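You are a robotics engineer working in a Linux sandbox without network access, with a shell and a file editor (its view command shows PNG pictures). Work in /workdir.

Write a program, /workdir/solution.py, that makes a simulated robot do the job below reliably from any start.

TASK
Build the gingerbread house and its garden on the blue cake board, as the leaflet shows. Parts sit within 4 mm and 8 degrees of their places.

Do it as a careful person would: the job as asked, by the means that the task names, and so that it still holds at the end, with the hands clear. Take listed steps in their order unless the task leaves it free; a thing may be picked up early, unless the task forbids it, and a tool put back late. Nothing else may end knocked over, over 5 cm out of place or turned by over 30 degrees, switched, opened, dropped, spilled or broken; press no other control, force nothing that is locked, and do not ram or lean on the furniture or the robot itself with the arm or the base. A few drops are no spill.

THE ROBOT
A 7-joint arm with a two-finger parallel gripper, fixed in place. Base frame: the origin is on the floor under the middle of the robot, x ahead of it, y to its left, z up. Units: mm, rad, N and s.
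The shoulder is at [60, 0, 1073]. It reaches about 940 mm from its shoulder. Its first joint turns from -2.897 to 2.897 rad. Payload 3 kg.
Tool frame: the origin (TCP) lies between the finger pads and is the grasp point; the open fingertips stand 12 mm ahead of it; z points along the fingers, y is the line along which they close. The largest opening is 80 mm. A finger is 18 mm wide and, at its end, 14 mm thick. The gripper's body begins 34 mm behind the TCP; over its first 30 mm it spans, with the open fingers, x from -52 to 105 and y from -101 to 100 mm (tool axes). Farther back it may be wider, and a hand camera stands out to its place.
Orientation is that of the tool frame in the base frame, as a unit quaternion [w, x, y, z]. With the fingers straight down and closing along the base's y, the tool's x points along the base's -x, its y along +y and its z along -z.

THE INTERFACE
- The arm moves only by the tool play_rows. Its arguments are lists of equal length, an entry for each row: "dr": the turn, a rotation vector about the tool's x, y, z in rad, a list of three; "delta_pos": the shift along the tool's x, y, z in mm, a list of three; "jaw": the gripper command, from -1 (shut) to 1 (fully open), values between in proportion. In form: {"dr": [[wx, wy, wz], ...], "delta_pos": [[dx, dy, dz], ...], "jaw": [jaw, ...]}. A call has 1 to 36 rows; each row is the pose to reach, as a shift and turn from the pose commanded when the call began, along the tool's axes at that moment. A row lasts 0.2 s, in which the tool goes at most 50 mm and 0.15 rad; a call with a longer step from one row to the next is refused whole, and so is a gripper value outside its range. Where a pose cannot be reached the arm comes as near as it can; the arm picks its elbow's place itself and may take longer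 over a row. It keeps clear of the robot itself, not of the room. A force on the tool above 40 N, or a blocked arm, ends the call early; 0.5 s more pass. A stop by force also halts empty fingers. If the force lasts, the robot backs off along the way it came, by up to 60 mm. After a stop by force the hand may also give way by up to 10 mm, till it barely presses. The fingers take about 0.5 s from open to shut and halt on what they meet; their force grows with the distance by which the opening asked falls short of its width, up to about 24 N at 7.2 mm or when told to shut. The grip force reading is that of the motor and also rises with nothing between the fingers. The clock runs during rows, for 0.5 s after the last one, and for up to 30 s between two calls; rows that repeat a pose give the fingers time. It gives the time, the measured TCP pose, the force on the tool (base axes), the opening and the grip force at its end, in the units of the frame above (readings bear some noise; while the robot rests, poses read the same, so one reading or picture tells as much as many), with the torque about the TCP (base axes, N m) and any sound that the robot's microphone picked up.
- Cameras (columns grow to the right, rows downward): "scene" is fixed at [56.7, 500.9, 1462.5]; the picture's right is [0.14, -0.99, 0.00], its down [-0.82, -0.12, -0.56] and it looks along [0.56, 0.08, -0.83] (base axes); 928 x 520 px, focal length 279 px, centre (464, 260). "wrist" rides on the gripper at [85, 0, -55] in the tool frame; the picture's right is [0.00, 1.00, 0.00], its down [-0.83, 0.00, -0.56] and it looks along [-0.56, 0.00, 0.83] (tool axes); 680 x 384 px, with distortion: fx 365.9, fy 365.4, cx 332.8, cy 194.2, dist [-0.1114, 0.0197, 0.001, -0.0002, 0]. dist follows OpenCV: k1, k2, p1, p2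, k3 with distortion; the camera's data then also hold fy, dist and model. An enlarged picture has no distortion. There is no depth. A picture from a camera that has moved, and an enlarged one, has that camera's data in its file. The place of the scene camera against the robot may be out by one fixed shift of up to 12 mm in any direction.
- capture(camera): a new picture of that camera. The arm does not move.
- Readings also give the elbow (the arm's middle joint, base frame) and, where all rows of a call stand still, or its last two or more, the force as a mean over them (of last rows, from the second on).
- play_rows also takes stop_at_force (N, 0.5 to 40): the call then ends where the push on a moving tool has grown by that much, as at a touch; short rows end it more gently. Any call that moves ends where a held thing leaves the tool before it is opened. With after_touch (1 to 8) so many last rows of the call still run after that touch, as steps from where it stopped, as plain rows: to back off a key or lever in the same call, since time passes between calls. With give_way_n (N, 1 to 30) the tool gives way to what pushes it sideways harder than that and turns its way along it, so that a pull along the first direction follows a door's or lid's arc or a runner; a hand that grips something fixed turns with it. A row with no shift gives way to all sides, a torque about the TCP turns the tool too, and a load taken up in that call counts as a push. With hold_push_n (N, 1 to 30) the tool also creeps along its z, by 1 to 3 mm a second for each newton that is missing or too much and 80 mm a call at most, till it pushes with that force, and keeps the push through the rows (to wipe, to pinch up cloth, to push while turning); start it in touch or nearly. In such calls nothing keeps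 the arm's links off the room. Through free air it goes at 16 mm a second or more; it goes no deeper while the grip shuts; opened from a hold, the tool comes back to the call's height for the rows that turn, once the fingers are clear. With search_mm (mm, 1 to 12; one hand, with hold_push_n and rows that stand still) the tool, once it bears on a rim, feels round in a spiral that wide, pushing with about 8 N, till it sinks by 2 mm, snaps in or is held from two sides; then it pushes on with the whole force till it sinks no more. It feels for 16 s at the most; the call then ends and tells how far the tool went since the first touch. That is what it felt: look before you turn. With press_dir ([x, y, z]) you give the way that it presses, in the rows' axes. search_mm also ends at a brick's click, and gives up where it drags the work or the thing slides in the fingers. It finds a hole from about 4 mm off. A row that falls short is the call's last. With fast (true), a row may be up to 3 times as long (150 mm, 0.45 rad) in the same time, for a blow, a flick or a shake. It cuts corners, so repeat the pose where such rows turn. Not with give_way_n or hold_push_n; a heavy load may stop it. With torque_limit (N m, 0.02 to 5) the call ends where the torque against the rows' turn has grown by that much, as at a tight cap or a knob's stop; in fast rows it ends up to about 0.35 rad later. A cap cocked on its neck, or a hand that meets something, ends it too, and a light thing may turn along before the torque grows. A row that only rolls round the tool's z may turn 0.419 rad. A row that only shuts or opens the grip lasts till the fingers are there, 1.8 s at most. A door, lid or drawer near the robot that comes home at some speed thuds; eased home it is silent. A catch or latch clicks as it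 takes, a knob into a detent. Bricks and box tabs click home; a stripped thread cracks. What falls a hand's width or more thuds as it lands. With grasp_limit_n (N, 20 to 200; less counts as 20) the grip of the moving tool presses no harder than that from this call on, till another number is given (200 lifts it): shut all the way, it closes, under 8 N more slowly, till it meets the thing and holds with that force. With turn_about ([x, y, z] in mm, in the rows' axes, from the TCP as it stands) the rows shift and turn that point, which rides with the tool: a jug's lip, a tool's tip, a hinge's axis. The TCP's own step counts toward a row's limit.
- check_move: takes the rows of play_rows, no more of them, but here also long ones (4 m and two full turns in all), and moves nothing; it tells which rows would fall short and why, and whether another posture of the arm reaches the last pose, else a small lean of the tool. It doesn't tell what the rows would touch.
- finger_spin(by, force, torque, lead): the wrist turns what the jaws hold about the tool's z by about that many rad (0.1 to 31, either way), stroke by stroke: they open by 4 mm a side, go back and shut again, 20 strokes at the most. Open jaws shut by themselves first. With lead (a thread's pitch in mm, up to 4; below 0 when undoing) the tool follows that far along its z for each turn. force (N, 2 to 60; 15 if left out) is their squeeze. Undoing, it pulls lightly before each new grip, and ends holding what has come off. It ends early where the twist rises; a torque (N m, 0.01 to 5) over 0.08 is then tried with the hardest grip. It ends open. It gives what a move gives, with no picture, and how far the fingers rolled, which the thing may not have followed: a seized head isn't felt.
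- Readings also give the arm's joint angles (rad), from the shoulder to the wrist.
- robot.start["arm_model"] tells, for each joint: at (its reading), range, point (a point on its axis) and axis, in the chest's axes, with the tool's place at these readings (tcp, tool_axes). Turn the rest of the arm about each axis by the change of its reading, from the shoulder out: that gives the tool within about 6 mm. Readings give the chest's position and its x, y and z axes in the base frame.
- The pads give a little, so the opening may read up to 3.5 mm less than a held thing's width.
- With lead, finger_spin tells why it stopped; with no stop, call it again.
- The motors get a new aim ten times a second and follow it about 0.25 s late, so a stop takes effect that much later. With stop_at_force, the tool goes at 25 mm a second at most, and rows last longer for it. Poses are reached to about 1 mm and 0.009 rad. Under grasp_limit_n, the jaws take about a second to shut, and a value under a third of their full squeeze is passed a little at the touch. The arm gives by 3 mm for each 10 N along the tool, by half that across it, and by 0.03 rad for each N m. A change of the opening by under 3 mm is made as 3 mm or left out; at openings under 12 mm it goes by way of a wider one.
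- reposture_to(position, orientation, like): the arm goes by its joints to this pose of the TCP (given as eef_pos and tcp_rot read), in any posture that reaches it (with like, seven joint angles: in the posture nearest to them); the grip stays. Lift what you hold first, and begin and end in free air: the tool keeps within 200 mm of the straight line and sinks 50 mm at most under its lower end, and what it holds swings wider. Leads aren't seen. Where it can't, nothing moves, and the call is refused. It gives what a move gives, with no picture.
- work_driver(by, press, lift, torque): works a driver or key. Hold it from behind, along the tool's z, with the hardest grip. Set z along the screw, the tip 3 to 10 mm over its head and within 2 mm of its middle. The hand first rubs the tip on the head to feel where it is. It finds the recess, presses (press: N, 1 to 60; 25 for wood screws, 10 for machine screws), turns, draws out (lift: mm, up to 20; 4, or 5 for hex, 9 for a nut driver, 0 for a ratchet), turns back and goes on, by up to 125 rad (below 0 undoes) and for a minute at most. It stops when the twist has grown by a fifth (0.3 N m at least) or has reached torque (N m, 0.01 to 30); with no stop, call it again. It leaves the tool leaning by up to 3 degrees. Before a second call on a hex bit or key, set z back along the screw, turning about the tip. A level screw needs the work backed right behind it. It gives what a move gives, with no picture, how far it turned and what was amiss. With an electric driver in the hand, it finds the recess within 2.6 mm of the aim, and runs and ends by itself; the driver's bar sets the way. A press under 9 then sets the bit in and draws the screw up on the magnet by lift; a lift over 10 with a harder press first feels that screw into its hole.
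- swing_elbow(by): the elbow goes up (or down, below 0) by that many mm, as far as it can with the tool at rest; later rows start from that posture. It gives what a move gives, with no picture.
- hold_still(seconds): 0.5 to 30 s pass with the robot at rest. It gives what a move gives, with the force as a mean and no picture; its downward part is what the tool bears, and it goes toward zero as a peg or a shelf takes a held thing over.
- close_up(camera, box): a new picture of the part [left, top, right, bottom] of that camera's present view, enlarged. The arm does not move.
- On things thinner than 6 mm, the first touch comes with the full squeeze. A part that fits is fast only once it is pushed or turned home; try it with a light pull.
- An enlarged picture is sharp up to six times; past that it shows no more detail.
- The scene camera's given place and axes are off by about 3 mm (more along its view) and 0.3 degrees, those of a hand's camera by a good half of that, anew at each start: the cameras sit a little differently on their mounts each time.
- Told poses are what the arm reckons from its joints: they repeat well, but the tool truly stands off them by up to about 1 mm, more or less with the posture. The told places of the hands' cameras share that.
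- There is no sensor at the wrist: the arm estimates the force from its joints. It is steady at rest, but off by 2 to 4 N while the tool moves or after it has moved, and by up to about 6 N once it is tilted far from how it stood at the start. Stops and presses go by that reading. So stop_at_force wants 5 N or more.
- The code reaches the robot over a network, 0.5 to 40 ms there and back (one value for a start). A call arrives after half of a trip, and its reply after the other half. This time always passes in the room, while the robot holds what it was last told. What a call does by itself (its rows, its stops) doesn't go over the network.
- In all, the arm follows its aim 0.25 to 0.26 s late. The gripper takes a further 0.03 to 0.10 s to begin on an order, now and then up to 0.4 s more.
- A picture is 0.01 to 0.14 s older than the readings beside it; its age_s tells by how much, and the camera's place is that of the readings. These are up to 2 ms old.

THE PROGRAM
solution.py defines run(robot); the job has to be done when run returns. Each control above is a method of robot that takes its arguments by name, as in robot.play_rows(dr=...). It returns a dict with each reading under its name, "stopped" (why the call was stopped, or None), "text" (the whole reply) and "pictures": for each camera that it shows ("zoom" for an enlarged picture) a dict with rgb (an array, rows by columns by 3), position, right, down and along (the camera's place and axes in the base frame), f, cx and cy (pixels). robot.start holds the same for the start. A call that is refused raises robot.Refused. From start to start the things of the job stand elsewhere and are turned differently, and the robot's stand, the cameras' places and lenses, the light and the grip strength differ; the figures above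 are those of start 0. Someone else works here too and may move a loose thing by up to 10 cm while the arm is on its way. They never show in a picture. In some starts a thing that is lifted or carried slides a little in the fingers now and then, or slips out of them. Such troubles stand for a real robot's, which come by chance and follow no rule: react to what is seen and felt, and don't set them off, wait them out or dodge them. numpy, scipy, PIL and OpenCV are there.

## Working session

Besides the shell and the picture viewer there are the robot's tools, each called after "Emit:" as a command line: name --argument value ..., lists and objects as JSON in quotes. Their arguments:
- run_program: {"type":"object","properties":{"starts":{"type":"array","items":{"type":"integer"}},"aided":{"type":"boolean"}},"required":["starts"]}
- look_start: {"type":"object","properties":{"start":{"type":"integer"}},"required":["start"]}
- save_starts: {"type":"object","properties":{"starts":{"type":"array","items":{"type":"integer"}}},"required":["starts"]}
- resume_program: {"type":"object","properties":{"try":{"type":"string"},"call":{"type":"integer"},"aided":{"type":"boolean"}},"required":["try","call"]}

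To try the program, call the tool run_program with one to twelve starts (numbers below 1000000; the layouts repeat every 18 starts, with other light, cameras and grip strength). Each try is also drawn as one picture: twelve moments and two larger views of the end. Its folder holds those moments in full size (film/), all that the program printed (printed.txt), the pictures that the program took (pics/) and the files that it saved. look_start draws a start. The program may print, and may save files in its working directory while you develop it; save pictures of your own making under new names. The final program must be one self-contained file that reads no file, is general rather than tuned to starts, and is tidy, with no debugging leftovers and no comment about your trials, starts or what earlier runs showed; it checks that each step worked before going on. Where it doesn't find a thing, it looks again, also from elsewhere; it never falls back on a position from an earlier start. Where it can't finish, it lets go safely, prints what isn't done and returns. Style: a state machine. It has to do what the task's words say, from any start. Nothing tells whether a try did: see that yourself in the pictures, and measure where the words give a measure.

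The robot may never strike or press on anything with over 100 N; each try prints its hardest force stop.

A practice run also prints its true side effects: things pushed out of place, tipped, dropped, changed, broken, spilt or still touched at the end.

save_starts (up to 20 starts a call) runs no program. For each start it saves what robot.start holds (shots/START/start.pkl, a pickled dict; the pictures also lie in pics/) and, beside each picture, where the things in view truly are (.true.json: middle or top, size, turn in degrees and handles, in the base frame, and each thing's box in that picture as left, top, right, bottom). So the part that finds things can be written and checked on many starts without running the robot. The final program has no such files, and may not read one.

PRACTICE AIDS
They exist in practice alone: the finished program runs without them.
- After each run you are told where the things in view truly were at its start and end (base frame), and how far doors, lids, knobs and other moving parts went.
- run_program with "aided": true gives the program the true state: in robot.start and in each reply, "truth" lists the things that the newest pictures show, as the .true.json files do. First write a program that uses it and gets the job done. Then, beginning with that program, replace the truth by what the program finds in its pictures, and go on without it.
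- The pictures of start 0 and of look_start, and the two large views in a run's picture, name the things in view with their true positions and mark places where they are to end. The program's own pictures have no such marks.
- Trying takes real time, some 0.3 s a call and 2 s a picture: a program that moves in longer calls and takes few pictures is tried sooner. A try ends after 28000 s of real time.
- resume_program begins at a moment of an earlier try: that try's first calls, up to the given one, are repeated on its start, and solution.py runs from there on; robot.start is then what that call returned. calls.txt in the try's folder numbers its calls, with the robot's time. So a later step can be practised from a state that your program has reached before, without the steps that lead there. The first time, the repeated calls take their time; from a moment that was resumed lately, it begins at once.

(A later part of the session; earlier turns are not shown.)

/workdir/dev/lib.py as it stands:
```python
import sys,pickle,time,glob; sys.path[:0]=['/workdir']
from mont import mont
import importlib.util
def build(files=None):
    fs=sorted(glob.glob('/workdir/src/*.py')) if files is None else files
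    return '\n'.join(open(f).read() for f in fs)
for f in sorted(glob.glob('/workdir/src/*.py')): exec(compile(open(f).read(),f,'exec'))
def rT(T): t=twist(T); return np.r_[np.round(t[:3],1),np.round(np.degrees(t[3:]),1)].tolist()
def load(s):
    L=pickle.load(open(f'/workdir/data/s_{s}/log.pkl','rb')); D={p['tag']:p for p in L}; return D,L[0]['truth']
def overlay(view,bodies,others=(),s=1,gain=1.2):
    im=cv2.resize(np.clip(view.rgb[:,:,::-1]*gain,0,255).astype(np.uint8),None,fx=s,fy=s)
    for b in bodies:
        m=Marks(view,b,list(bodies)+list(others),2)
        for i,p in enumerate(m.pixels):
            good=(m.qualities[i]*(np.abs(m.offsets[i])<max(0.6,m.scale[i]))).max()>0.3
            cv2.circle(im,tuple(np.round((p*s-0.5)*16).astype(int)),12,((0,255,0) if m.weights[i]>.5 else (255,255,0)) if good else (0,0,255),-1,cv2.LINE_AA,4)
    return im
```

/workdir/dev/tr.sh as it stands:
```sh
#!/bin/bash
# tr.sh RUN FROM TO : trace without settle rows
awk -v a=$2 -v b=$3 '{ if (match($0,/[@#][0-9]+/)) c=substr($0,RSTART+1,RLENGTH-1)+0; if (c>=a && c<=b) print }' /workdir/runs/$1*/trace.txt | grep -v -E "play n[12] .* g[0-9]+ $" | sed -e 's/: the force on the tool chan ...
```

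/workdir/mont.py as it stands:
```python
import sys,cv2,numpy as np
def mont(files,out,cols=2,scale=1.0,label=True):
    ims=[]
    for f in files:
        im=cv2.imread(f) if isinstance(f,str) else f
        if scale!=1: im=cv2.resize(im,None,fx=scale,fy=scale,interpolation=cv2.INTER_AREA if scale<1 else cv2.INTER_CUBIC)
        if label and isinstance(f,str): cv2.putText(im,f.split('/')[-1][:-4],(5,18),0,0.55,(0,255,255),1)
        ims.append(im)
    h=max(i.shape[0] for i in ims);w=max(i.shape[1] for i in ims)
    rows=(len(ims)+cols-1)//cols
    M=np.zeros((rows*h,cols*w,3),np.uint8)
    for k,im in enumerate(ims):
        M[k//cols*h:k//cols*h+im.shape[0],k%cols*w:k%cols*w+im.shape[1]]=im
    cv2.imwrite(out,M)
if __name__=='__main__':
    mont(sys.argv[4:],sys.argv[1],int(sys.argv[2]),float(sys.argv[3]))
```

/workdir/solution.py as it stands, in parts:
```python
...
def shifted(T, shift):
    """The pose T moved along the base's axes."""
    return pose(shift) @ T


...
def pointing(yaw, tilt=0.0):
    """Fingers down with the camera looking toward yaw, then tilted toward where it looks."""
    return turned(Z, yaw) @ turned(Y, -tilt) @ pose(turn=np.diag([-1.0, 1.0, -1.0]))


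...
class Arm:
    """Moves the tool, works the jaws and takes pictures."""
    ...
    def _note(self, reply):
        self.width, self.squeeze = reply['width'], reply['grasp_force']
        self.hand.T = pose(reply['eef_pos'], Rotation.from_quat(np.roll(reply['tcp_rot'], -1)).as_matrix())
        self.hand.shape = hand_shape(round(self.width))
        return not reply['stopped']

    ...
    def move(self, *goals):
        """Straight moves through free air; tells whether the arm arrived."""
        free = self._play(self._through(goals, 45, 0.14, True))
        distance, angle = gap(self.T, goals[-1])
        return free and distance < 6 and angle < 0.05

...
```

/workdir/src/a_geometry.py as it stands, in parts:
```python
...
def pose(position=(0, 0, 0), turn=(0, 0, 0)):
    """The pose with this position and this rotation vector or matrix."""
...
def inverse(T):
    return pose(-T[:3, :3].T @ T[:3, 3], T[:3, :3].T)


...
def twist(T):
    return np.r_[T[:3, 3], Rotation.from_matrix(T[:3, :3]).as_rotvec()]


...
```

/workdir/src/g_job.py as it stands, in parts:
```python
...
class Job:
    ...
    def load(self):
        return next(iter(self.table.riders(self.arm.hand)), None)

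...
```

```bash
cd /workdir; python3 - <<'E'
import pickle,glob,numpy as np
np.set_printoptions(precision=2,suppress=True,linewidth=200)
for run in ('015_start3','015_start2'):
    L=pickle.load(open(f'/workdir/runs/{run}/log.pkl','rb'))
    st=''
    for e in L:
        if e[0]=='state': st=e[1]
        if e[0]=='call' and e[2]=='play_rows' and len(e[3]['jaw'])>12 and 'stop_at_force' not in e[3]:
            r=e[4]; k=[a for a in r if 'joint' in a][0]
            print(e[1],st[:6],np.array(r[k]),np.round(r['elbow']),np.round(r['eef_pos']))
    print([e[4] for e in L if e[0]=='call' and e[2]=='check_move'][-1])
d=pickle.load(open('shots/0/start.pkl','rb'))
print(d['arm_model'])
E
```

```text
4 find_b [ 1.09 -0.12 -0.38  2.1  -0.04  1.4   0.04] [ 104.   19. 1396.] [ 416.  300. 1094.]
10 calibr [ 1.25  0.19 -0.66  2.33  0.18  0.67 -1.33] [ 147.  101. 1371.] [492. 285. 914.]
13 calibr [ 1.26  0.63 -0.69  1.68  0.33  1.48 -0.23] [ 182.  210. 1291.] [496. 360. 925.]
16 calibr [ 1.85  0.3  -1.04  2.31  0.39  0.72  0.93] [  92.  147. 1363.] [421. 371. 915.]
19 survey [ 1.54 -0.52 -1.27  2.1  -0.43  1.49  0.38] [ 135. -139. 1359.] [ 520.   43. 1088.]
22 survey [ 2.13 -0.18 -0.8   2.12 -0.11  1.4   0.1 ] [ 109.   32. 1394.] [ 186.  443. 1089.]
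27 approa [ 1.72  0.59 -0.64  1.81  0.44  0.89 -1.49] [  74.  236. 1298.] [324. 591. 907.]
42 carry [ 1.46  0.39 -0.76  2.23  0.44  0.67 -1.98] [ 136.  169. 1342.] [477. 346. 878.]
53 check [ 1.75  0.19 -1.12  2.33  0.26  0.75 -1.13] [ 117.  107. 1376.] [476. 300. 942.]
59 approa [ 1.61  0.77 -0.57  1.49  0.45  1.02 -1.43] [  93.  271. 1252.] [334. 656. 908.]
74 carry [ 1.32  0.59 -0.65  1.92  0.49  0.8  -1.97] [ 166.  210. 1300.] [534. 404. 878.]
85 check [ 1.52  0.47 -0.93  2.01  0.47  0.89 -1.23] [ 136.  183. 1333.] [533. 360. 943.]
91 approa [ 1.72  0.48 -0.61  2.07  0.43  0.71 -1.52] [  75.  212. 1321.] [314. 528. 872.]
107 carry [ 1.51  0.58 -0.94  2.04  0.64  0.84 -0.6 ] [ 140.  210. 1310.] [542. 340. 898.]
125 check [ 1.8   0.74 -1.21  2.03  0.85  1.    0.93] [  83.  247. 1286.] [510. 372. 918.]
{'stopped': None, 'text': "would fall short: row 4, 5, 6, 7, 8, 9 (row 4: the arm would meet the robot's body; short by 41.0 mm and 2.478 rad; another posture of the arm reaches the last pose)", 'would fall short': "row 4, 5, 6, 7, 8, 9 (row 4: the arm would meet the robot's body; short by 41.0 mm and 2.478 rad; another posture of the arm reaches the last pose)", 'truth': [{'name': 'cake board', 'centre': [477.0, 347.0, 754.0], 'size': [290.0, 230.0, 28.0], 'yaw': -44.0, 'tilt': 0, 'foot_top_z': [740.0, 768.0]}, {'name': 'gingerbread gable', 'centre': [476.0, 346.0, 806.0], 'size': [154.0, 7.0, 105.0], 'yaw': -44.0, 'tilt': 0, 'foot_top_z': [754.0, 859.0]}, {'name': 'gingerbread wall', 'centre': [233.0, 607.0, 779.0], 'size': [74.0, 7.0, 58.0], 'yaw': -44.0, 'tilt': 0, 'foot_top_z': [750.0, 808.0]}, {'name': 'gingerbread roof', 'centre': [706.0, 198.0, 757.0], 'size': [83.0, 120.0, 27.0], 'yaw': -50.0, 'tilt': 0, 'foot_top_z': [744.0, 771.0]}, {'name': 'dark tree biscuit',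 'centre': [142.0, 548.0, 785.0], 'size': [52.0, 6.0, 70.0], 'yaw': -44.0, 'tilt': 0, 'foot_top_z': [750.0, 820.0]}, {'name': 'pale tree biscuit', 'centre': [179.0, 586.0, 789.0], 'size': [52.0, 6.0, 78.0], 'yaw': -44.0, 'tilt': 0, 'foot_top_z': [750.0, 828.0]}, {'name': 'fence wafer', 'centre': [105.0, 510.0, 767.0], 'size': [60.0, 7.0, 34.0], 'yaw': -44.0, 'tilt': 0, 'foot_top_z': [750.0, 784.0]}, {'name': 'candy stick', 'centre': [263.0, 431.0, 778.0], 'size': [12.0, 12.0, 56.0], 'yaw': -44.0, 'tilt': 0, 'foot_top_z': [750.0, 806.0]}, {'name': 'gingerbread gable', 'centre': [534.0, 406.0, 806.0], 'size': [154.0, 7.0, 105.0], 'yaw': -44.0, 'tilt': 0, 'foot_top_z': [754.0, 859.0]}, {'name': 'gingerbread wall', 'centre': [542.0, 341.0, 783.0], 'size': [74.0, 7.0, 58.0], 'yaw': -134.0, 'tilt': 0, 'foot_top_z': [754.0, 812.0]}, {'name': 'gingerbread roof', 'centre': [777.0, 114.0, 757.0], 'size': [83.0, 120.0, 27.0], 'yaw': -50.0, 'tilt': 0, 'foot_top_z': [744.0, 771.0]}, {'name': 'dark tree biscuit', 'centre': [207.0, 485.0, 785.0], 'size': [52.0, 6.0, 70.0], 'yaw': -44.0, 'tilt': 0, 'foot_top_z': [750.0, 820.0]}, {'name': 'pale tree biscuit', 'centre': [244.0, 523.0, 789.0], 'size': [52.0, 6.0, 78.0], 'yaw': -44.0, 'tilt': 0, 'foot_top_z': [750.0, 828.0]}, {'name': 'fence wafer', 'centre': [170.0, 447.0, 767.0], 'size': [60.0, 7.0, 34.0], 'yaw': -44.0, 'tilt': 0, 'foot_top_z': [750.0, 784.0]}, {'name': 'candy stick', 'centre': [300.0, 469.0, 778.0], 'size': [12.0, 12.0, 56.0], 'yaw': -44.0, 'tilt': 0, 'foot_top_z': [750.0, 806.0]}, {'name': 'chocolate door', 'centre': [226.0, 393.0, 773.0], 'size': [30.0, 7.0, 47.0], 'yaw': -44.0, 'tilt': 0, 'foot_top_z': [750.0, 797.0]}]}
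4 find_b [ 0.85 -0.04 -0.17  2.01 -0.01  1.41  0.01] [ 117.   43. 1392.] [ 443.  308. 1094.]
7 find_l [ 0.83 -0.45 -0.16  2.52 -0.12  0.67  0.08] [  28.  -55. 1393.] [ 435.  295. 1121.]
10 calibr [ 0.89  0.2  -0.32  2.26  0.1   0.68 -1.27] [ 169.   93. 1367.] [513. 288. 914.]
13 calibr [ 1.01  0.61 -0.42  1.59  0.2   1.49 -0.14] [ 217.  187. 1289.] [518. 361. 924.]
16 calibr [ 1.39  0.24 -0.62  2.25  0.21  0.71  1.05] [ 132.  130. 1364.] [444. 374. 914.]
19 survey [ 1.11 -0.14 -1.    2.07 -0.1   1.39  0.09] [ 123.  -30. 1392.] [ 538.   32. 1088.]
22 survey [ 1.62 -0.07 -0.35  2.05 -0.01  1.4   0.02] [  85.   58. 1393.] [ 203.  460. 1091.]
27 approa [ 1.42  0.48 -0.31  1.87  0.19  0.82 -1.3 ] [ 118.  209. 1317.] [331. 576. 907.]
42 carry [ 1.11  0.36 -0.44  2.18  0.25  0.65 -1.71] [ 172.  147. 1343.] [500. 348. 879.]
56 check [ 1.2   0.13 -0.58  2.29  0.11  0.74 -0.63] [ 142.   87. 1377.] [485. 308. 942.]
62 approa [ 1.33  0.66 -0.21  1.56  0.17  0.95 -1.24] [ 139.  245. 1274.] [343. 642. 908.]
76 carry [ 0.96  0.56 -0.32  1.83  0.24  0.8  -1.7 ] [ 216.  177. 1299.] [569. 400. 880.]
93 check [ 1.12  0.37 -0.52  1.98  0.25  0.85 -0.72] [ 176.  146. 1341.] [550. 357. 941.]
99 approa [ 1.33  0.39 -0.23  2.13  0.14  0.64 -1.29] [ 123.  184. 1336.] [316. 516. 871.]
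112 carry [ 1.1   0.46 -0.54  2.    0.33  0.77 -0.28] [ 190.  161. 1326.] [565. 332. 898.]
131 check [ 1.44  0.49 -0.83  2.01  0.49  0.84  1.11] [ 146.  188. 1326.] [533. 365. 918.]
137 approa [ 1.45  0.39 -0.47  2.1   0.26  0.71 -0.02] [ 120.  182. 1338.] [381. 485. 893.]
138 approa [ 1.42  0.5  -0.15  1.93  0.11  0.72 -1.1 ] [ 106.  218. 1312.] [241. 599. 872.]
154 carry [ 1.29  0.47 -0.56  1.99  0.35  0.78 -0.12] [ 160.  184. 1323.] [503. 416. 898.]
171 check [ 1.56  0.43 -0.77  2.05  0.42  0.81  0.93] [ 119.  186. 1335.] [461. 432. 918.]
{'stopped': None, 'text': "would fall short: row 4, 5, 6, 7, 8 (row 4: the arm would meet the robot's body; short by 12.0 mm and 1.309 rad; another posture of the arm reaches the last pose)", 'would fall short': "row 4, 5, 6, 7, 8 (row 4: the arm would meet the robot's body; short by 12.0 mm and 1.309 rad; another posture of the arm reaches the last pose)", 'truth': [{'name': 'cake board', 'centre': [502.0, 350.0, 754.0], 'size': [290.0, 230.0, 28.0], 'yaw': -53.0, 'tilt': 0, 'foot_top_z': [740.0, 768.0]}, {'name': 'gingerbread gable', 'centre': [501.0, 349.0, 806.0], 'size': [154.0, 7.0, 105.0], 'yaw': -53.0, 'tilt': 0, 'foot_top_z': [754.0, 859.0]}, {'name': 'gingerbread wall', 'centre': [504.0, 416.0, 783.0], 'size': [74.0, 7.0, 58.0], 'yaw': -143.0, 'tilt': 0, 'foot_top_z': [754.0, 812.0]}, {'name': 'gingerbread roof', 'centre': [718.0, 219.0, 757.0], 'size': [83.0, 120.0, 27.0], 'yaw': -43.0, 'tilt': 0, 'foot_top_z': [744.0, 771.0]}, {'name': 'dark tree biscuit', 'centre': [145.0, 544.0, 785.0], 'size': [52.0, 6.0, 70.0], 'yaw': -48.0, 'tilt': 0, 'foot_top_z': [750.0, 820.0]}, {'name': 'pale tree biscuit', 'centre': [184.0, 580.0, 789.0], 'size': [52.0, 6.0, 78.0], 'yaw': -48.0, 'tilt': 0, 'foot_top_z': [750.0, 828.0]}, {'name':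 'fence wafer', 'centre': [106.0, 508.0, 767.0], 'size': [60.0, 7.0, 34.0], 'yaw': -48.0, 'tilt': 0, 'foot_top_z': [750.0, 784.0]}, {'name': 'candy stick', 'centre': [259.0, 420.0, 778.0], 'size': [12.0, 12.0, 56.0], 'yaw': -48.0, 'tilt': 0, 'foot_top_z': [750.0, 806.0]}, {'name': 'gingerbread gable', 'centre': [567.0, 399.0, 806.0], 'size': [154.0, 7.0, 105.0], 'yaw': -53.0, 'tilt': 0, 'foot_top_z': [754.0, 859.0]}, {'name': 'gingerbread wall', 'centre': [566.0, 333.0, 783.0], 'size': [74.0, 7.0, 58.0], 'yaw': -143.0, 'tilt': 0, 'foot_top_z': [754.0, 812.0]}, {'name': 'gingerbread roof', 'centre': [798.0, 144.0, 757.0], 'size': [83.0, 120.0, 27.0], 'yaw': -43.0, 'tilt': 0, 'foot_top_z': [744.0, 771.0]}, {'name': 'dark tree biscuit', 'centre': [206.0, 478.0, 785.0], 'size': [52.0, 6.0, 70.0], 'yaw': -48.0, 'tilt': 0, 'foot_top_z': [750.0, 820.0]}, {'name': 'pale tree biscuit', 'centre': [245.0, 513.0, 789.0], 'size': [52.0, 6.0, 78.0], 'yaw': -48.0, 'tilt': 0, 'foot_top_z': [750.0, 828.0]}, {'name': 'fence wafer', 'centre': [167.0, 442.0, 767.0], 'size': [60.0, 7.0, 34.0], 'yaw': -48.0, 'tilt': 0, 'foot_top_z': [750.0, 784.0]}, {'name': 'candy stick', 'centre': [298.0, 456.0, 778.0], 'size': [12.0, 12.0, 56.0], 'yaw': -48.0, 'tilt': 0, 'foot_top_z': [750.0, 806.0]}, {'name': 'chocolate door', 'centre': [219.0, 384.0, 773.0], 'size': [30.0, 7.0, 47.0], 'yaw': -48.0, 'tilt': 0, 'foot_top_z': [750.0, 797.0]}]}
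{'at': [1.34547, -0.49253, 0.47543, 2.56075, 0.25464, 1.04161, 1.63904], 'range': [[-2.86234, 2.86234], [-1.72788, 1.72788], [-2.86234, 2.86234], [0.10472, 3.03687], [-2.86234, 2.86234], [-0.57596, 3.12414], [-3.64774, 2.07694]], 'point': [[60.0, 0.0, 0.0], [60.0, 0.0, 0.0], [26.6, -145.6, 278.4], [4.2, -74.2, 313.1], [-42.4, 295.1, 187.7], [-42.4, 295.1, 187.7], [-48.6, 382.7, 80.6]], 'axis': [[0.0, 0.0, 1.0], [-0.9747, 0.2235, 0.0], [-0.1057, -0.4609, 0.8811], [-0.9567, -0.1944, -0.2164], [-0.0604, 0.8604, -0.506], [-0.9976, -0.0695, 0.0008], [-0.0007, -0.0014, -1.0]], 'slides': [False, False, False, False, False, False, False], 'tcp': [-48.7, 382.5, -19.4], 'tool_axes': [[-1.0, -0.0014, 0.0007], [-0.0014, 1.0, -0.0014], [-0.0007, -0.0014, -1.0]]}
```

```bash
cd /workdir; for s in 2; do dev/tr.sh 015_start$s 24 95 | grep -v -E "play n[3-9] |^(LIFT|GRASP|INSERT|CHOOSE)"; done
```

```text
APPROACH @24 t40 real82 gable grip [0 0 87.0|0 0 180.0] open 21/21 drop 0 try 0
   #27 play n19 d[-189.6,-88.2,141.9] f[-0.1,0.4,-0.2] w20.8 g0 
  fit rack [28] 0.70 [-0.1 -0.1 0.6|0 0 0]
  fit gable [28] 0.91 [-0.3 0 0|-0.1 0 0] err[0.5,-1.0,1.1] 0 t0
  fit gable [28,30] 0.94 [0.1 -0.1 0|0 0 0] err[0.5,-1.2,1.2] 0 t0
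   #34 play n14 d[0.4,-0.3,41.4] f[-0.2,-0.2,1.1] w20.8 g0 
CARRY @40 t84 real99 
   #42 play n15 d[283.4,27.2,0.5] f[-1.3,1.0,0.2] w5.9 g18 
  fit gable [43] 0.94 [0.3 -0.1 0.6|0 -0.1 0] err[0.8,-1.1,0.5] -0 t0
  fit board [43] 0.77 [0.3 0 0.1|0 0 0.1] err[0.1,-0.8,0.7] -0 t0
  fit gable [45] 0.95 [0 0.1 0.5|-0.1 0 0.1] err[1.2,-1.6,0.5] -0 t0
  fit board [45] 0.77 [-0.1 0 0.2|0 0 -0.1] err[0,-0.7,0.9] -0 t0
   #46 play n11 d[-0.2,0.1,16.4] f[-0.4,0.4,-0.3] w5.9 g18 stopped in row 7
  fit gable [48] 0.94 [0.3 -0.2 0.9|-0.1 0.2 0] err[0.4,-1.3,0.1] 0 t0
  fit board [48] 0.78 [0.1 0 0.2|0 0 0] err[0.1,-0.8,0.8] -0 t0
   #52 play n12 d[-0.1,-1.0,17.1] f[-1.1,-1.2,1.7] w5.9 g12 stopped in row 12
RELEASE @52 t99 real120 gable off [0.4 0.8 0.6|0 0.1 -0.2]
   #54 play n12 d[0.1,0,-45.0] f[-0.2,0.1,0.2] w21.1 g0 
CHECK @54 t104 real124 gable off [0 0 0|0 0 0]
   #56 play n17 d[23.1,38.3,-55.0] f[-0.2,0.8,0.8] w21.1 g0 
  fit board [57,58] 0.83 [0.1 0 0.7|-0.2 0 -0.1] err[0.1,-0.9,1.4] -0 t0
  fit gable [57,58] 0.86 [-0.1 0.3 0.3|0.2 0.1 -0.1] err[0.4,-0.5,1.5] -0 t0
  fit gable [57,58] 0.86 [-0.1 0.3 0.1|0.1 0.1 -0.1] err[0.5,-0.4,1.3] -0 t0
APPROACH @59 t108 real129 gable grip [0 0 87.0|0 0 180.0] open 21/21 drop 0 try 0
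   #62 play n18 d[-256.2,257.6,33.2] f[-0.4,-0.3,0.1] w21.1 g0 
  fit rack [63] 0.73 [-0.1 -0.2 0.6|0 0 0]
  fit gable [63] 0.95 [-0.1 -0.1 0|-0.1 0 0] err[0.4,-1.0,1.2] 0 t0
  fit gable [63,65] 0.96 [0.2 0 0|0 0 0] err[0.6,-1.2,1.2] 0 t0
   #68 play n14 d[-0.4,0,40.9] f[-0.3,-0.5,1.4] w21.1 g0 
CARRY @74 t127 real145 
   #76 play n17 d[331.4,-5.3,-2.8] f[-0.5,-0.2,0.5] w5.9 g19 
  fit gable [77] 0.91 [0.1 -0.1 0.4|-0.1 -0.6 0.1] err[0.3,-1.2,0.3] -0 t0
  fit board [77] 0.74 [-0.4 0.1 0.5|0 0 0] err[0,-0.5,1.1] -0 t0
  fit gable [79] 0.94 [0.4 0.1 0.9|0 0.2 0.1] err[1.3,-1.0,-0.1] -0 t0
  fit board [79] 0.74 [0.2 -0.2 0.2|0 0 0] err[-0.1,-0.8,0.8] -0 t0
   #83 play n11 d[0.5,0.2,16.4] f[-0.3,-0.7,0] w5.9 g18 stopped in row 6
  fit gable [85] 0.95 [0.2 -0.1 0.8|-0.1 -0.4 0.1] err[0.9,-0.8,0.1] -0 t0
  fit board [85] 0.72 [-0.3 0.1 0|0 0 0] err[-0.2,-0.5,0.6] -0 t0
   #89 play n11 d[0.7,-0.4,16.1] f[0.5,-0.7,2.4] w5.9 g18 
RELEASE @89 t145 real172 gable off [0.4 -0.5 0.8|-0.3 0.1 0.1]
   #91 play n12 d[-0.1,0.4,-45.0] f[-0.9,0,0.2] w21.1 g0 
CHECK @91 t149 real175 gable off [0 0 0|0 0 0]
   #93 play n17 d[22.0,38.8,-55.6] f[-0.8,0.1,0.9] w21.1 g0 
  fit board [94,95] 0.82 [-0.1 -0.3 0.6|-0.1 0 -0.1] err[-0.4,-0.6,1.3] -0 t0
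  fit gable [94,95] 0.85 [0 0 0.4|0.1 0.1 0] err[0.3,-1.3,1.5] -0 t0
  fit gable [94,95] 0.84 [-0.1 0.1 0.1|0 0.1 -0.1] err[0.4,-1.1,1.2] -0 t0
```

```bash
cd /workdir; cat > dev/err.py <<'E'
from lib import *
run,a,b=sys.argv[1],int(sys.argv[2]),int(sys.argv[3])
L=pickle.load(open(glob.glob(f'/workdir/runs/{run}*/log.pkl')[0],'rb'))
P=lambda r: pose(r['eef_pos'],Rotation.from_quat(np.roll(r['tcp_rot'],-1)).as_matrix())
prev=None
for e in L:
    if e[0]=='call' and 'eef_pos' in e[4]:
        T=P(e[4])
        if e[2]=='play_rows' and a<=e[1]<=b:
            k=e[3]; G=prev@pose(k['delta_pos'][-1],k['dr'][-1]); t=twist(inverse(G)@T); m=twist(inverse(prev)@T)
            print(e[1],len(k['jaw']),'asked',np.round(k['delta_pos'][-1],1),np.round(np.array(k['dr'][-1])*1000),'err',np.round(t[:3],1),np.round(t[3:]*1000),'z%.1f'%T[2,3],'f',e[4]['force'],e[4]['torque'],(e[4]['stopped'] or '')[:17])
        prev=T
E
cd dev; python3 err.py 015_start2 42 53; python3 err.py 015_start2 76 90; python3 err.py 015_start3 42 50;  python3 -c "
import pickle
L=pickle.load(open('/workdir/runs/015_start2/log.pkl','rb'))
print([e[4]['text'] for e in L if e[0]=='call' and e[1]==46][0][:900])"
```

```text
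42 15 asked [283.4  27.2   0.5] [ 4. -1. 95.] err [ 0.4  0.8 -0.1] [ 4. -1.  4.] z878.8 f [-1.3, 1.0, 0.2] [-0.25, -0.05, -0.03] 
44 6 asked [-0.  -0.7 22. ] [-3.  0. -5.] err [ 0.  -0.   0.1] [4. 1. 3.] z856.7 f [-0.8, -1.1, 0.3] [-0.01, 0.07, 0.05] 
46 11 asked [-0.2  0.1 16.4] [-4. -1. -2.] err [  0.4  -0.1 -11.2] [4. 1. 2.] z851.5 f [-0.4, 0.4, -0.3] [-0.21, 0.07, 0.05] stopped in row 7:
47 2 asked [-0.3  0.1 -5.5] [-4. -1. -2.] err [-0.7  0.5 -0.8] [-2. -7. -7.] z857.8 f [0.0, 0.5, -0.2] [-0.2, 0.09, -0.09] 
49 2 asked [ 0.8 -0.5  0.9] [2. 7. 6.] err [-0.1 -0.5  0.3] [-5.  6.  5.] z856.6 f [0.5, 0.7, -0.6] [-0.26, 0.17, 0.0] 
50 2 asked [ 0.1  0.5 -0.3] [ 5. -6. -5.] err [ 0.1 -0.5  0.3] [ 3. -1. -6.] z856.6 f [-0.2, -0.2, -0.3] [-0.14, 0.21, 0.01] 
51 2 asked [-0.1  0.5 -0.3] [-3.  1.  6.] err [ 0.   1.1 -0.4] [ 3. -1.  5.] z857.3 f [0.0, -0.8, 0.2] [-0.06, 0.19, -0.11] 
52 12 asked [-0.1 -1.  17.1] [-3.  1. -5.] err [ 0.5 -0.7 -1.8] [ 1. -1.  3.] z842.0 f [-1.1, -1.2, 1.7] [-0.06, -0.04, 0.1] stopped in row 12
53 3 asked [0. 0. 0.] [0. 0. 0.] err [-0.   0.   0.1] [0. 0. 0.] z841.9 f [-1.1, -0.8, 1.1] [-0.08, -0.08, 0.08] 
76 17 asked [331.4  -5.3  -2.8] [ 3. -0. 89.] err [-0.1 -1.5 -1.2] [ 1.  3. -1.] z880.5 f [-0.5, -0.2, 0.5] [-0.12, 0.14, -0.02] 
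78 6 asked [-0.2  1.7 23.3] [ 1. -3. -0.] err [-0.4 -0.6 -0.4] [-1.  3.  0.] z857.6 f [-0.3, -0.2, -0.7] [-0.09, 0.09, 0.17] 
80 2 asked [0.6 0.9 0.6] [ 2. -3. -0.] err [0.2 0.4 0.7] [ 4. -4.  0.] z856.3 f [-0.5, -0.2, -0.4] [-0.05, 0.14, 0.12] 
81 2 asked [-0.2 -0.4 -0.7] [-4.  4. -0.] err [ 0.2  0.1 -0.6] [-2.  3. -1.] z857.6 f [0.0, -0.7, -0.2] [-0.14, 0.18, 0.04] 
82 2 asked [-0.2 -0.1  0.6] [ 2. -3.  1.] err [-0.3 -0.1  0.3] [ 4. -4.  0.] z856.7 f [0.7, -0.1, 0.2] [-0.09, 0.13, 0.02] 
83 11 asked [ 0.5  0.2 16.4] [-4.  4. -0.] err [  0.4  -0.3 -11.6] [ 5. -2. -1.] z851.9 f [-0.3, -0.7, 0.0] [-0.14, 0.08, 0.11] stopped in row 6:
84 2 asked [-0.5  0.3 -5.1] [-5.  2.  1.] err [-0.8  0.1 -0.7] [-6. -1. -1.] z857.7 f [-0.6, 0.0, -0.8] [-0.15, -0.05, -0.1] 
86 2 asked [ 0.5 -0.2  0.9] [6. 1. 1.] err [-0.2  0.1 -0.4] [-1.  5. -1.] z857.2 f [-1.5, -0.4, -0.3] [-0.12, -0.13, -0.02] 
87 2 asked [ 0.2 -0.1  0.4] [ 1. -5.  1.] err [ 0.3 -0.2  0.5] [ 4. -2. -1.] z856.3 f [-1.5, -0.1, -0.7] [-0.18, -0.06, 0.08] 
88 2 asked [-0.3  0.2 -0.5] [-4.  2.  1.] err [-0.6  0.5  0.6] [ 4. -2. -1.] z856.2 f [-1.3, -0.9, -1.1] [-0.01, 0.05, 0.08] 
89 11 asked [ 0.7 -0.4 16.1] [-4.  2.  1.] err [ 0.6  0.1 -2. ] [-5. -2. -1.] z842.1 f [0.5, -0.7, 2.4] [-0.02, 0.33, 0.12] 
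90 3 asked [0. 0. 0.] [0. 0. 0.] err [-0.   0.1  1.5] [-4.  6.  0.] z840.6 f [0.7, -0.2, 0.0] [-0.15, 0.2, 0.15] 
42 15 asked [279.2  69.6   0.8] [ 4. -1.  1.] err [-0.1 -0.9  0.4] [-4.  1. -1.] z878.2 f [-1.3, 0.6, -0.9] [-0.11, -0.08, -0.04] 
44 6 asked [ 0.5  1.3 21.3] [ 5. -1.  0.] err [0.1 0.7 0.4] [5. 3. 2.] z856.5 f [-0.3, 0.3, -0.6] [-0.08, -0.03, 0.08] 
46 2 asked [ 0.1 -0.4 -0.6] [-5. -3. -3.] err [-0.7 -1.  -0.4] [ 2. -4. -6.] z857.5 f [-1.8, -0.2, -0.6] [-0.13, -0.1, -0.05] 
47 2 asked [0.7 1.  0.4] [-2.  4.  6.] err [ 0.6  1.1 -0.1] [ 3. -2.  5.] z857.2 f [-1.2, 0.3, -0.4] [-0.06, 0.09, -0.14] 
48 2 asked [-0.6 -1.1  0.1] [-3.  2. -5.] err [ 0.2 -0.9  0.6] [-2.  2. -2.] z856.5 f [-0.1, -0.7, -0.6] [0.09, 0.08, -0.19] 
49 11 asked [-0.3  0.8 16.1] [ 2. -2.  2.] err [-0.3  0.2 -2.1] [-2.  2. -2.] z842.5 f [-1.5, -1.2, 1.1] [0.14, -0.04, 0.09] stopped in row 11
50 3 asked [0. 0. 0.] [0. 0. 0.] err [-0.  -0.   0.1] [0. 0. 0.] z842.4 f [-1.4, -1.1, 1.2] [0.16, -0.04, 0.08] 
time_s: 91.9
eef_pos: [501.3, 348.3, 851.5]
tcp_rot: [-0.001, 0.894, -0.448, 0.003]
force: [-0.4, 0.4, -0.3]
torque: [-0.21, 0.07, 0.05]
width: 5.9
grasp_force: 18.2
joint angles: [1.082, 0.419, -0.403, 2.173, 0.283, 0.595, -1.738]
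elbow: [182.0, 160.1, 1330.9]
joints allow a turn about the tool's z of: [4.363, -2.793]
chest position: [0.0, 0.1, 1072.9]
chest axes: [[1.0, 0.0, 0.0], [0.0, 1.0, 0.0], [0.0, 0.0, 1.0]]
stopped in row 7: the force on the tool changed by as much as was asked; the commanded pose now lies on the row's line, as far along as the tool got
```

```bash
cd /workdir; cat > dev/err2.py <<'E'
from lib import *
run,a,b=sys.argv[1],int(sys.argv[2]),int(sys.argv[3])
L=pickle.load(open(glob.glob(f'/workdir/runs/{run}*/log.pkl')[0],'rb'))
P=lambda r: pose(r['eef_pos'],Rotation.from_quat(np.roll(r['tcp_rot'],-1)).as_matrix())
C=None;q0=None
for e in L:
    if e[0]=='call' and e[2]=='play_rows':
        T=P(e[4]); k=e[3]; q=np.array(e[4]['joint angles'])
        if C is None: C=T;q0=q; continue
        C=C@pose(k['delta_pos'][-1],k['dr'][-1])
        t=twist(inverse(C)@T)
        if a<=e[1]<=b: print(e[1],len(k['jaw']),'asked',np.round(k['delta_pos'][-1],1),np.round(np.array(k['dr'][-1])*1000),'e',np.round(t[:3],1),np.round(t[3:]*1000),'dq',np.round((q-q0)*1000).astype(int),(e[4]['stopped'] or '')[:17])
        q0=q
        if e[4]['stopped']: break
E
cd dev; python3 err2.py 015_start3 1 60;  python3 err2.py 015_start1 24 60
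```

```text
4 19 asked [-337.  -205.2    6.4] [  87.  238. -695.] e [0.8 0.4 0.1] [-4. -0.  5.] dq [ -281    26  -531   -61   -63   276 -1473] 
7 12 asked [ 13.5  -3.9 -25.5] [   3. -650.    2.] e [ 0.8  0.1 -0. ] [-2.  1.  0.] dq [ -53 -409   42  466 -237 -712  154] 
10 22 asked [ 29.3 -55.2 212.6] [ -220.   358. -1078.] e [0.1 1.2 0.3] [-2.  2. -1.] dq [  213   719  -326  -239   457   -17 -1529] 
13 23 asked [-72.2 -20.  -10.1] [-275.  444. 1076.] e [0.6 0.3 0.5] [ 0. -4.  1.] dq [  13  440  -30 -651  147  808 1101] 
16 23 asked [39.8 55.2 33.2] [-268. -442. 1076.] e [ 1.1 -0.4  0.1] [-0. -4.  2.] dq [ 586 -328 -353  637   64 -766 1166] 
19 18 asked [-220.4 -262.1 -173. ] [  59.  245. -503.] e [ 0.5 -0.2  0.4] [-0. -1. -0.] dq [-309 -822 -225 -216 -820  775 -555] 
22 23 asked [285.  430.1  72.9] [ 2.98e+02 -1.00e+00 -1.16e+03] e [-0.3  0.6  0.3] [2. 3. 2.] dq [ 594  344  471   24  313  -93 -274] 
25 3 asked [0. 0. 0.] [0. 0. 0.] e [-0.3  0.6  0.3] [2. 3. 2.] dq [0 0 0 0 0 0 0] 
27 20 asked [-220.3  -92.7  131.6] [  134.  -228. -1069.] e [-0.   0.7  0.4] [1. 2. 4.] dq [ -416   770   159  -314   555  -510 -1592] 
29 2 asked [ 0.6  0.1 28.2] [-4.  1. -2.] e [ 0.1  0.6 -0. ] [-4.  1. -2.] dq [-33  42  40   0  24 -38 -24] 
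31 2 asked [0.  0.  0.4] [4. 1. 4.] e [-0.2  0.6  0.8] [-6.  1. -6.] dq [ 2  1  0  4  0 -5  3] 
32 2 asked [ 0.2 -0.  -0.8] [2. 0. 4.] e [-0.9  0.8  0.7] [0. 4. 1.] dq [  7  -3  -3   7  -2 -11  11] 
33 2 asked [ 0.7 -0.2  0.1] [-6. -3. -7.] e [-0.6  0.6  0.4] [ 1.  3. -1.] dq [-9  2  3 -9  0 11 -9] 
34 14 asked [-0.3  0.1 41.3] [-0.  1.  2.] e [0.2 0.4 0.2] [ 1.  2. -3.] dq [-23  73  35  -5  54 -61 -31] 
35 2 asked [-0.7  0.2  0.2] [-0.  1.  2.] e [-0.2 -0.1  0.2] [ 1.  1. -5.] dq [ 0  2  0 -2 -1  1  1] 
36 2 asked [ 0.5  0.5 -0. ] [-0.  1.  2.] e [-0.6 -0.1  0.3] [-1.  1.  5.] dq [2 0 0 2 1 0 9] 
37 2 asked [ 0.4 -0.  -0.1] [  2.   0. -10.] e [-1.  -0.2  0.4] [-2.  1.  6.] dq [-2 -2  2  0 -1 -1 -9] 
38 3 asked [0. 0. 0.] [0. 0. 0.] e [0.  0.3 0.2] [-1.  0.  6.] dq [-1 -2  0  3  0 -2  0] 
39 6 asked [ -0.   0. -16.] [-0. -0. -0.] e [-0.8  1.   0.2] [-1.  0.  3.] dq [  8 -31 -12   5 -25  23  14] 
40 2 asked [ -0.    0.1 -25. ] [ 0. -0.  0.] e [-0.3  0.7  0.2] [-2.  1.  3.] dq [ 32 -37 -42   2 -14  41   7] 
42 15 asked [279.2  69.6   0.8] [ 4. -1.  1.] e [-0.6  0.6  0.1] [-7.  2.  2.] dq [-241 -243 -141  417  -36 -179 -466] 
44 6 asked [ 0.5  1.3 21.3] [ 5. -1.  0.] e [-0.5  1.4  0.4] [-2.  5.  4.] dq [-39  41  48   9  50 -53 -35] 
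46 2 asked [ 0.1 -0.4 -0.6] [-5. -3. -3.] e [-1.2  0.4  0.1] [ 0.  1. -2.] dq [-7 -2  6 -7  0 11 -8] 
47 2 asked [0.7 1.  0.4] [-2.  4.  6.] e [-0.6  1.5 -0. ] [ 3. -1.  3.] dq [ 0 -2 -2  7  0 -4  7] 
48 2 asked [-0.6 -1.1  0.1] [-3.  2. -5.] e [-0.3  0.7  0.6] [0. 1. 1.] dq [ 0  7  2 -9 -5  4  1] 
49 11 asked [-0.3  0.8 16.1] [ 2. -2.  2.] e [-0.6  0.9 -1.5] [-2.  2. -0.] dq [ -3  35  12  -1  47 -21 -31] stopped in row 11
25 3 asked [0. 0. 0.] [0. 0. 0.] e [-0.6 -0.   0. ] [ 4. -0. -3.] dq [0 0 0 0 0 0 0] 
27 20 asked [-174.2 -147.3  145.9] [  131.  -223. -1076.] e [-0.1  0.1  0.1] [-4.  0.  3.] dq [ -246   500    68  -260   -82  -476 -1239] 
29 2 asked [-0.  -1.7 28. ] [ 2.  3. -8.] e [-0.2  0.2  0.5] [0. 2. 3.] dq [  0  41  -2   5 -14 -51  -2] 
31 2 asked [ 0.2 -0.2 -0.4] [-5. -2. -1.] e [-0.2  0.2 -0.2] [-2.  0.  3.] dq [ -2   4   4 -10   5  14  -4] 
32 2 asked [-0.   0.   0.7] [ 2.  1. -1.] e [-0.2  0.3  0.6] [-5. -1.  4.] dq [ 0  2  0  0 -2 -2  0] 
33 2 asked [-0.  -0.1 -0.8] [ 2.  1. -1.] e [-0.2  0.1  0.3] [-5. -2.  0.] dq [ 0 -4  0  5 -3 -7 -3] 
34 14 asked [-0.1  0.  41.3] [-0.  0.  4.] e [-0.3 -0.2  0.5] [-2. -1. -4.] dq [  0  68  -2  -5 -11 -61   7] 
35 3 asked [0. 0. 0.] [0. 0. 0.] e [-0.3 -0.2  0.4] [-2. -1. -4.] dq [0 0 0 0 0 0 0] 
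36 6 asked [  0.   0. -16.] [ 0. -0. -0.] e [-0.3 -0.   1. ] [-2. -1. -4.] dq [ -4 -28   3   5   0  23   0] 
37 2 asked [  0.   0. -25.] [ 0. -0. -0.] e [-0.5  0.   0.6] [-2. -1. -4.] dq [ -3 -38   7   2   2  38  -2] 
39 15 asked [279.7  45.4   0.3] [ 2.  0. -3.] e [-0.7 -0.5  0.7] [-4. -1. -1.] dq [-372 -211  -50  363   54 -159 -417] 
41 6 asked [ 0.7 -0.7 21.7] [ 2. -0. -4.] e [-0.5 -0.2  1. ] [-8. -2.  3.] dq [ -2  40   0  -4  -7 -36   2] 
43 2 asked [-0.  -0.2 -0.4] [ 5.  1. -4.] e [-0.6 -0.1  0.8] [-1.  1. -1.] dq [  0  -4   0   9  -4 -14  -6] 
44 2 asked [ 0.1 -0.1  0.1] [-7. -3.  5.] e [-0.7 -0.2  0.7] [-3.  1.  3.] dq [ 0  4  0 -9  4 14  7] 
45 12 asked [ 0.1  0.1 16.8] [ 2.  0. -4.] e [-0.4 -0.6 -0.9] [-5.  0. -1.] dq [ -1  28   2  -3  -7 -25  -7] 
46 3 asked [0. 0. 0.] [0. 0. 0.] e [-0.6 -0.3  0.2] [-5.  0. -1.] dq [ 0  2  0  2  0 -3  2] 
47 12 asked [  0.    0.1 -45. ] [-0.  0. -0.] e [-0.3 -0.5  0.9] [-5.  0. -1.] dq [ 12 -79 -14   1  24  77 -16] 
49 14 asked [ 30.2  32.9 -56.9] [  1.  -1. 822.] e [-0.9  0.6  0.1] [-3. -2. -1.] dq [  61 -169 -128  109   88   54  713] 
53 3 asked [0. 0. 0.] [0. 0. 0.] e [-0.9  0.6  0.1] [-3. -2. -4.] dq [0 0 0 0 0 0 0] 
55 18 asked [-335.6  162.6   36.8] [ -87. -192. -801.] e [-0.3  0.3  0.7] [ 3. -1.  3.] dq [ 258  586  290 -856  -33  225 -346] 
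58 2 asked [ 4.3  0.9 26.5] [-5. -3. -6.] e [-0.2 -0.4  1.3] [-2. -0.  4.] dq [  2  47   3 -14  -4 -21 -12] 
60 2 asked [-0.4  0.5 -0.6] [ 4.  0. -1.] e [-0.4 -0.3  0.3] [-5. -2.  4.] dq [ 0 -8  0  9  0 -4  0] 
```

```bash
cd /workdir; cat > dev/ex7.py <<'E'

def run(robot):
    arm=Arm(robot); np.set_printoptions(suppress=True,linewidth=150)
    def e(G): t=twist(inverse(G)@arm.T); return np.r_[np.round(t[:3],1),np.round(t[3:]*1000)]
    def play(C,poses,**k):
        st=np.array([twist(inverse(C)@T) for T in poses])
        r=robot.play_rows(delta_pos=st[:,:3].tolist(),dr=st[:,3:].tolist(),jaw=[1]*len(poses),**k); arm._note(r); return r
    for place,yaw in (((477,346,950),-0.77),((330,600,950),0.8)):
        G=shifted(pointing(yaw),place); arm.move(G)
        r=robot.hold_still(seconds=0.5); print(r['joint angles'],r['elbow'])
        r=robot.swing_elbow(by=100); print(r['joint angles'],r['elbow'],r['time_s'],r['text'][-200:].split('\n')[-1]); arm._note(r); print('after swing',e(G))
        C=arm.T
        for name,d in (('A',pose((2,2,-4),(0.01,0.01,0.01))),('B',pose((0,0,-5)))):
            aim=G
            for i in range(4):
                play(C,[aim@d,aim@d,aim@pose((0,0,-3)),aim]); C=aim; print(name,e(G))
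                if i<3: aim=G@inverse(arm.T)@aim
            play(C,[C@pose((0,0,1.5*k)) for k in range(1,11)],stop_at_force=8); C=C@pose((0,0,15)); print(' down',e(G@pose((0,0,15))))
E
python3 - <<'E'
import glob
src='\n'.join(open(f).read() for f in sorted(glob.glob('/workdir/src/*.py')))
open('/workdir/solution.py','w').write(src+open('/workdir/dev/ex7.py').read())
E
```

```text
(no output)
```

Emit:
run_program --starts '[3]' --aided true

```text
start 3: the program ran to its end; ended at 43 s after 26 calls; force stops 0; side effects: none; picture: runs/016_start3/film.png
truly, at the start (base frame, mm): cake board middle [477.0, 347.0, 754.0], turned -44.0 degrees; gingerbread gable middle [325.0, 592.0, 802.0], turned -44.0 degrees; gingerbread wall middle [233.0, 607.0, 779.0], turned -44.0 degrees; gingerbread roof middle [706.0, 198.0, 757.0], turned -50.0 degrees; dark tree biscuit middle [142.0, 548.0, 785.0], turned -44.0 degrees; pale tree biscuit middle [179.0, 586.0, 789.0], turned -44.0 degrees; fence wafer middle [105.0, 510.0, 767.0], turned -44.0 degrees; candy stick middle [263.0, 431.0, 778.0], turned -44.0 degrees; gingerbread gable middle [333.0, 658.0, 802.0], turned -44.0 degrees; gingerbread wall middle [314.0, 529.0, 779.0], turned -44.0 degrees; gingerbread roof middle [777.0, 114.0, 757.0], turned -50.0 degrees; dark tree biscuit middle [207.0, 485.0, 785.0], turned -44.0 degrees; pale tree biscuit middle [244.0, 523.0, 789.0], turned -44.0 degrees; fence wafer middle [170.0, 447.0, 767.0], turned -44.0 degrees; candy stick middle [300.0, 469.0, 778.0], turned -44.0 degrees; chocolate door middle [226.0, 393.0, 773.0], turned -44.0 degrees
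truly, at the end (base frame, mm): cake board middle [477.0, 347.0, 754.0], turned -44.0 degrees; gingerbread gable middle [325.0, 592.0, 802.0], turned -44.0 degrees; gingerbread wall middle [233.0, 607.0, 779.0], turned -44.0 degrees; gingerbread roof middle [706.0, 198.0, 757.0], turned -50.0 degrees; gingerbread gable middle [333.0, 658.0, 802.0], turned -44.0 degrees; gingerbread wall middle [314.0, 529.0, 779.0], turned -44.0 degrees; gingerbread roof middle [777.0, 114.0, 757.0], turned -50.0 degrees; biscuit chimney middle [609.0, 42.0, 767.0], turned -104.0 degrees; gumdrop middle [638.0, 132.0, 755.0], turned -152.0 degrees; gumdrop middle [707.0, 61.0, 755.0], turned 44.0 degrees; gumdrop middle [547.0, 120.0, 755.0], turned -113.0 degrees; biscuit rack middle [257.0, 551.0, 751.0], turned -44.0 degrees; leaflet middle [652.0, 566.0, 873.0], turned -43.0 degrees
[0.895, 0.148, -0.206, 2.224, 0.045, 0.775, 1.428] [152.1, 88.0, 1374.0]
[0.895, 0.148, -0.206, 2.224, 0.045, 0.775, 1.426] [152.1, 88.0, 1374.0] 5.6 chest axes: [[1.0, 0.0, 0.0], [0.0, 1.0, 0.0], [0.0, 0.0, 1.0]]
after swing [ 0.4  0.2  0.5  1.   2.  -4. ]
A [0.1 0.1 0.2 1.  2.  7. ]
A [-0.1  0.4 -0.2  1.   2.  -1. ]
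A [ 0.1  0.  -0.2  1.  -7.  -1. ]
A [-0.1 -0.1  0.1  1.   2.  -1. ]
 down [ 0.3 -0.1  0.6  1.   2.  -1. ]
B [-0.1  0.2 -0.1  1.   2.  -1. ]
B [-0.1  0.2  0.   1.   2.   7. ]
B [ 0.1  0.  -0.1  4.  -6.  -1. ]
B [ 0.2 -0.1  0.  -6.   0.  -1. ]
 down [ 0.6 -0.4  0.4 -9.  -1.  -1. ]
[1.082, 0.456, 0.073, 1.754, -0.037, 0.937, 0.363] [155.1, 191.2, 1319.8]
[1.082, 0.456, 0.073, 1.754, -0.037, 0.937, 0.363] [155.1, 191.2, 1319.8] 27.2 chest axes: [[1.0, 0.0, 0.0], [0.0, 1.0, 0.0], [0.0, 0.0, 1.0]]
after swing [-0.2 -0.5 -0.8 -2.   6.  -4. ]
A [-0.2 -0.2  0.1 -0.  -4.   5. ]
A [ 0.1  0.6  0.6  3.  -1.  -3. ]
A [-0.3 -0.8 -0.4 -1.   2.  -1. ]
A [ 0.1  0.8 -0.1 -1.   2.   1. ]
 down [-0.2  0.5 -0.1 -1.   2.   1. ]
B [ 0.2  0.1  0.4 -1.   2.   1. ]
B [ 0.1  0.1  0.1  1.  -8.   1. ]
B [ 0.1 -0.1 -0.3 -3.   1.   1. ]
B [-0.8 -0.   0.2 -3.   1.   1. ]
 down [-0.6 -0.1  0.  -3.   1.   1. ]
```

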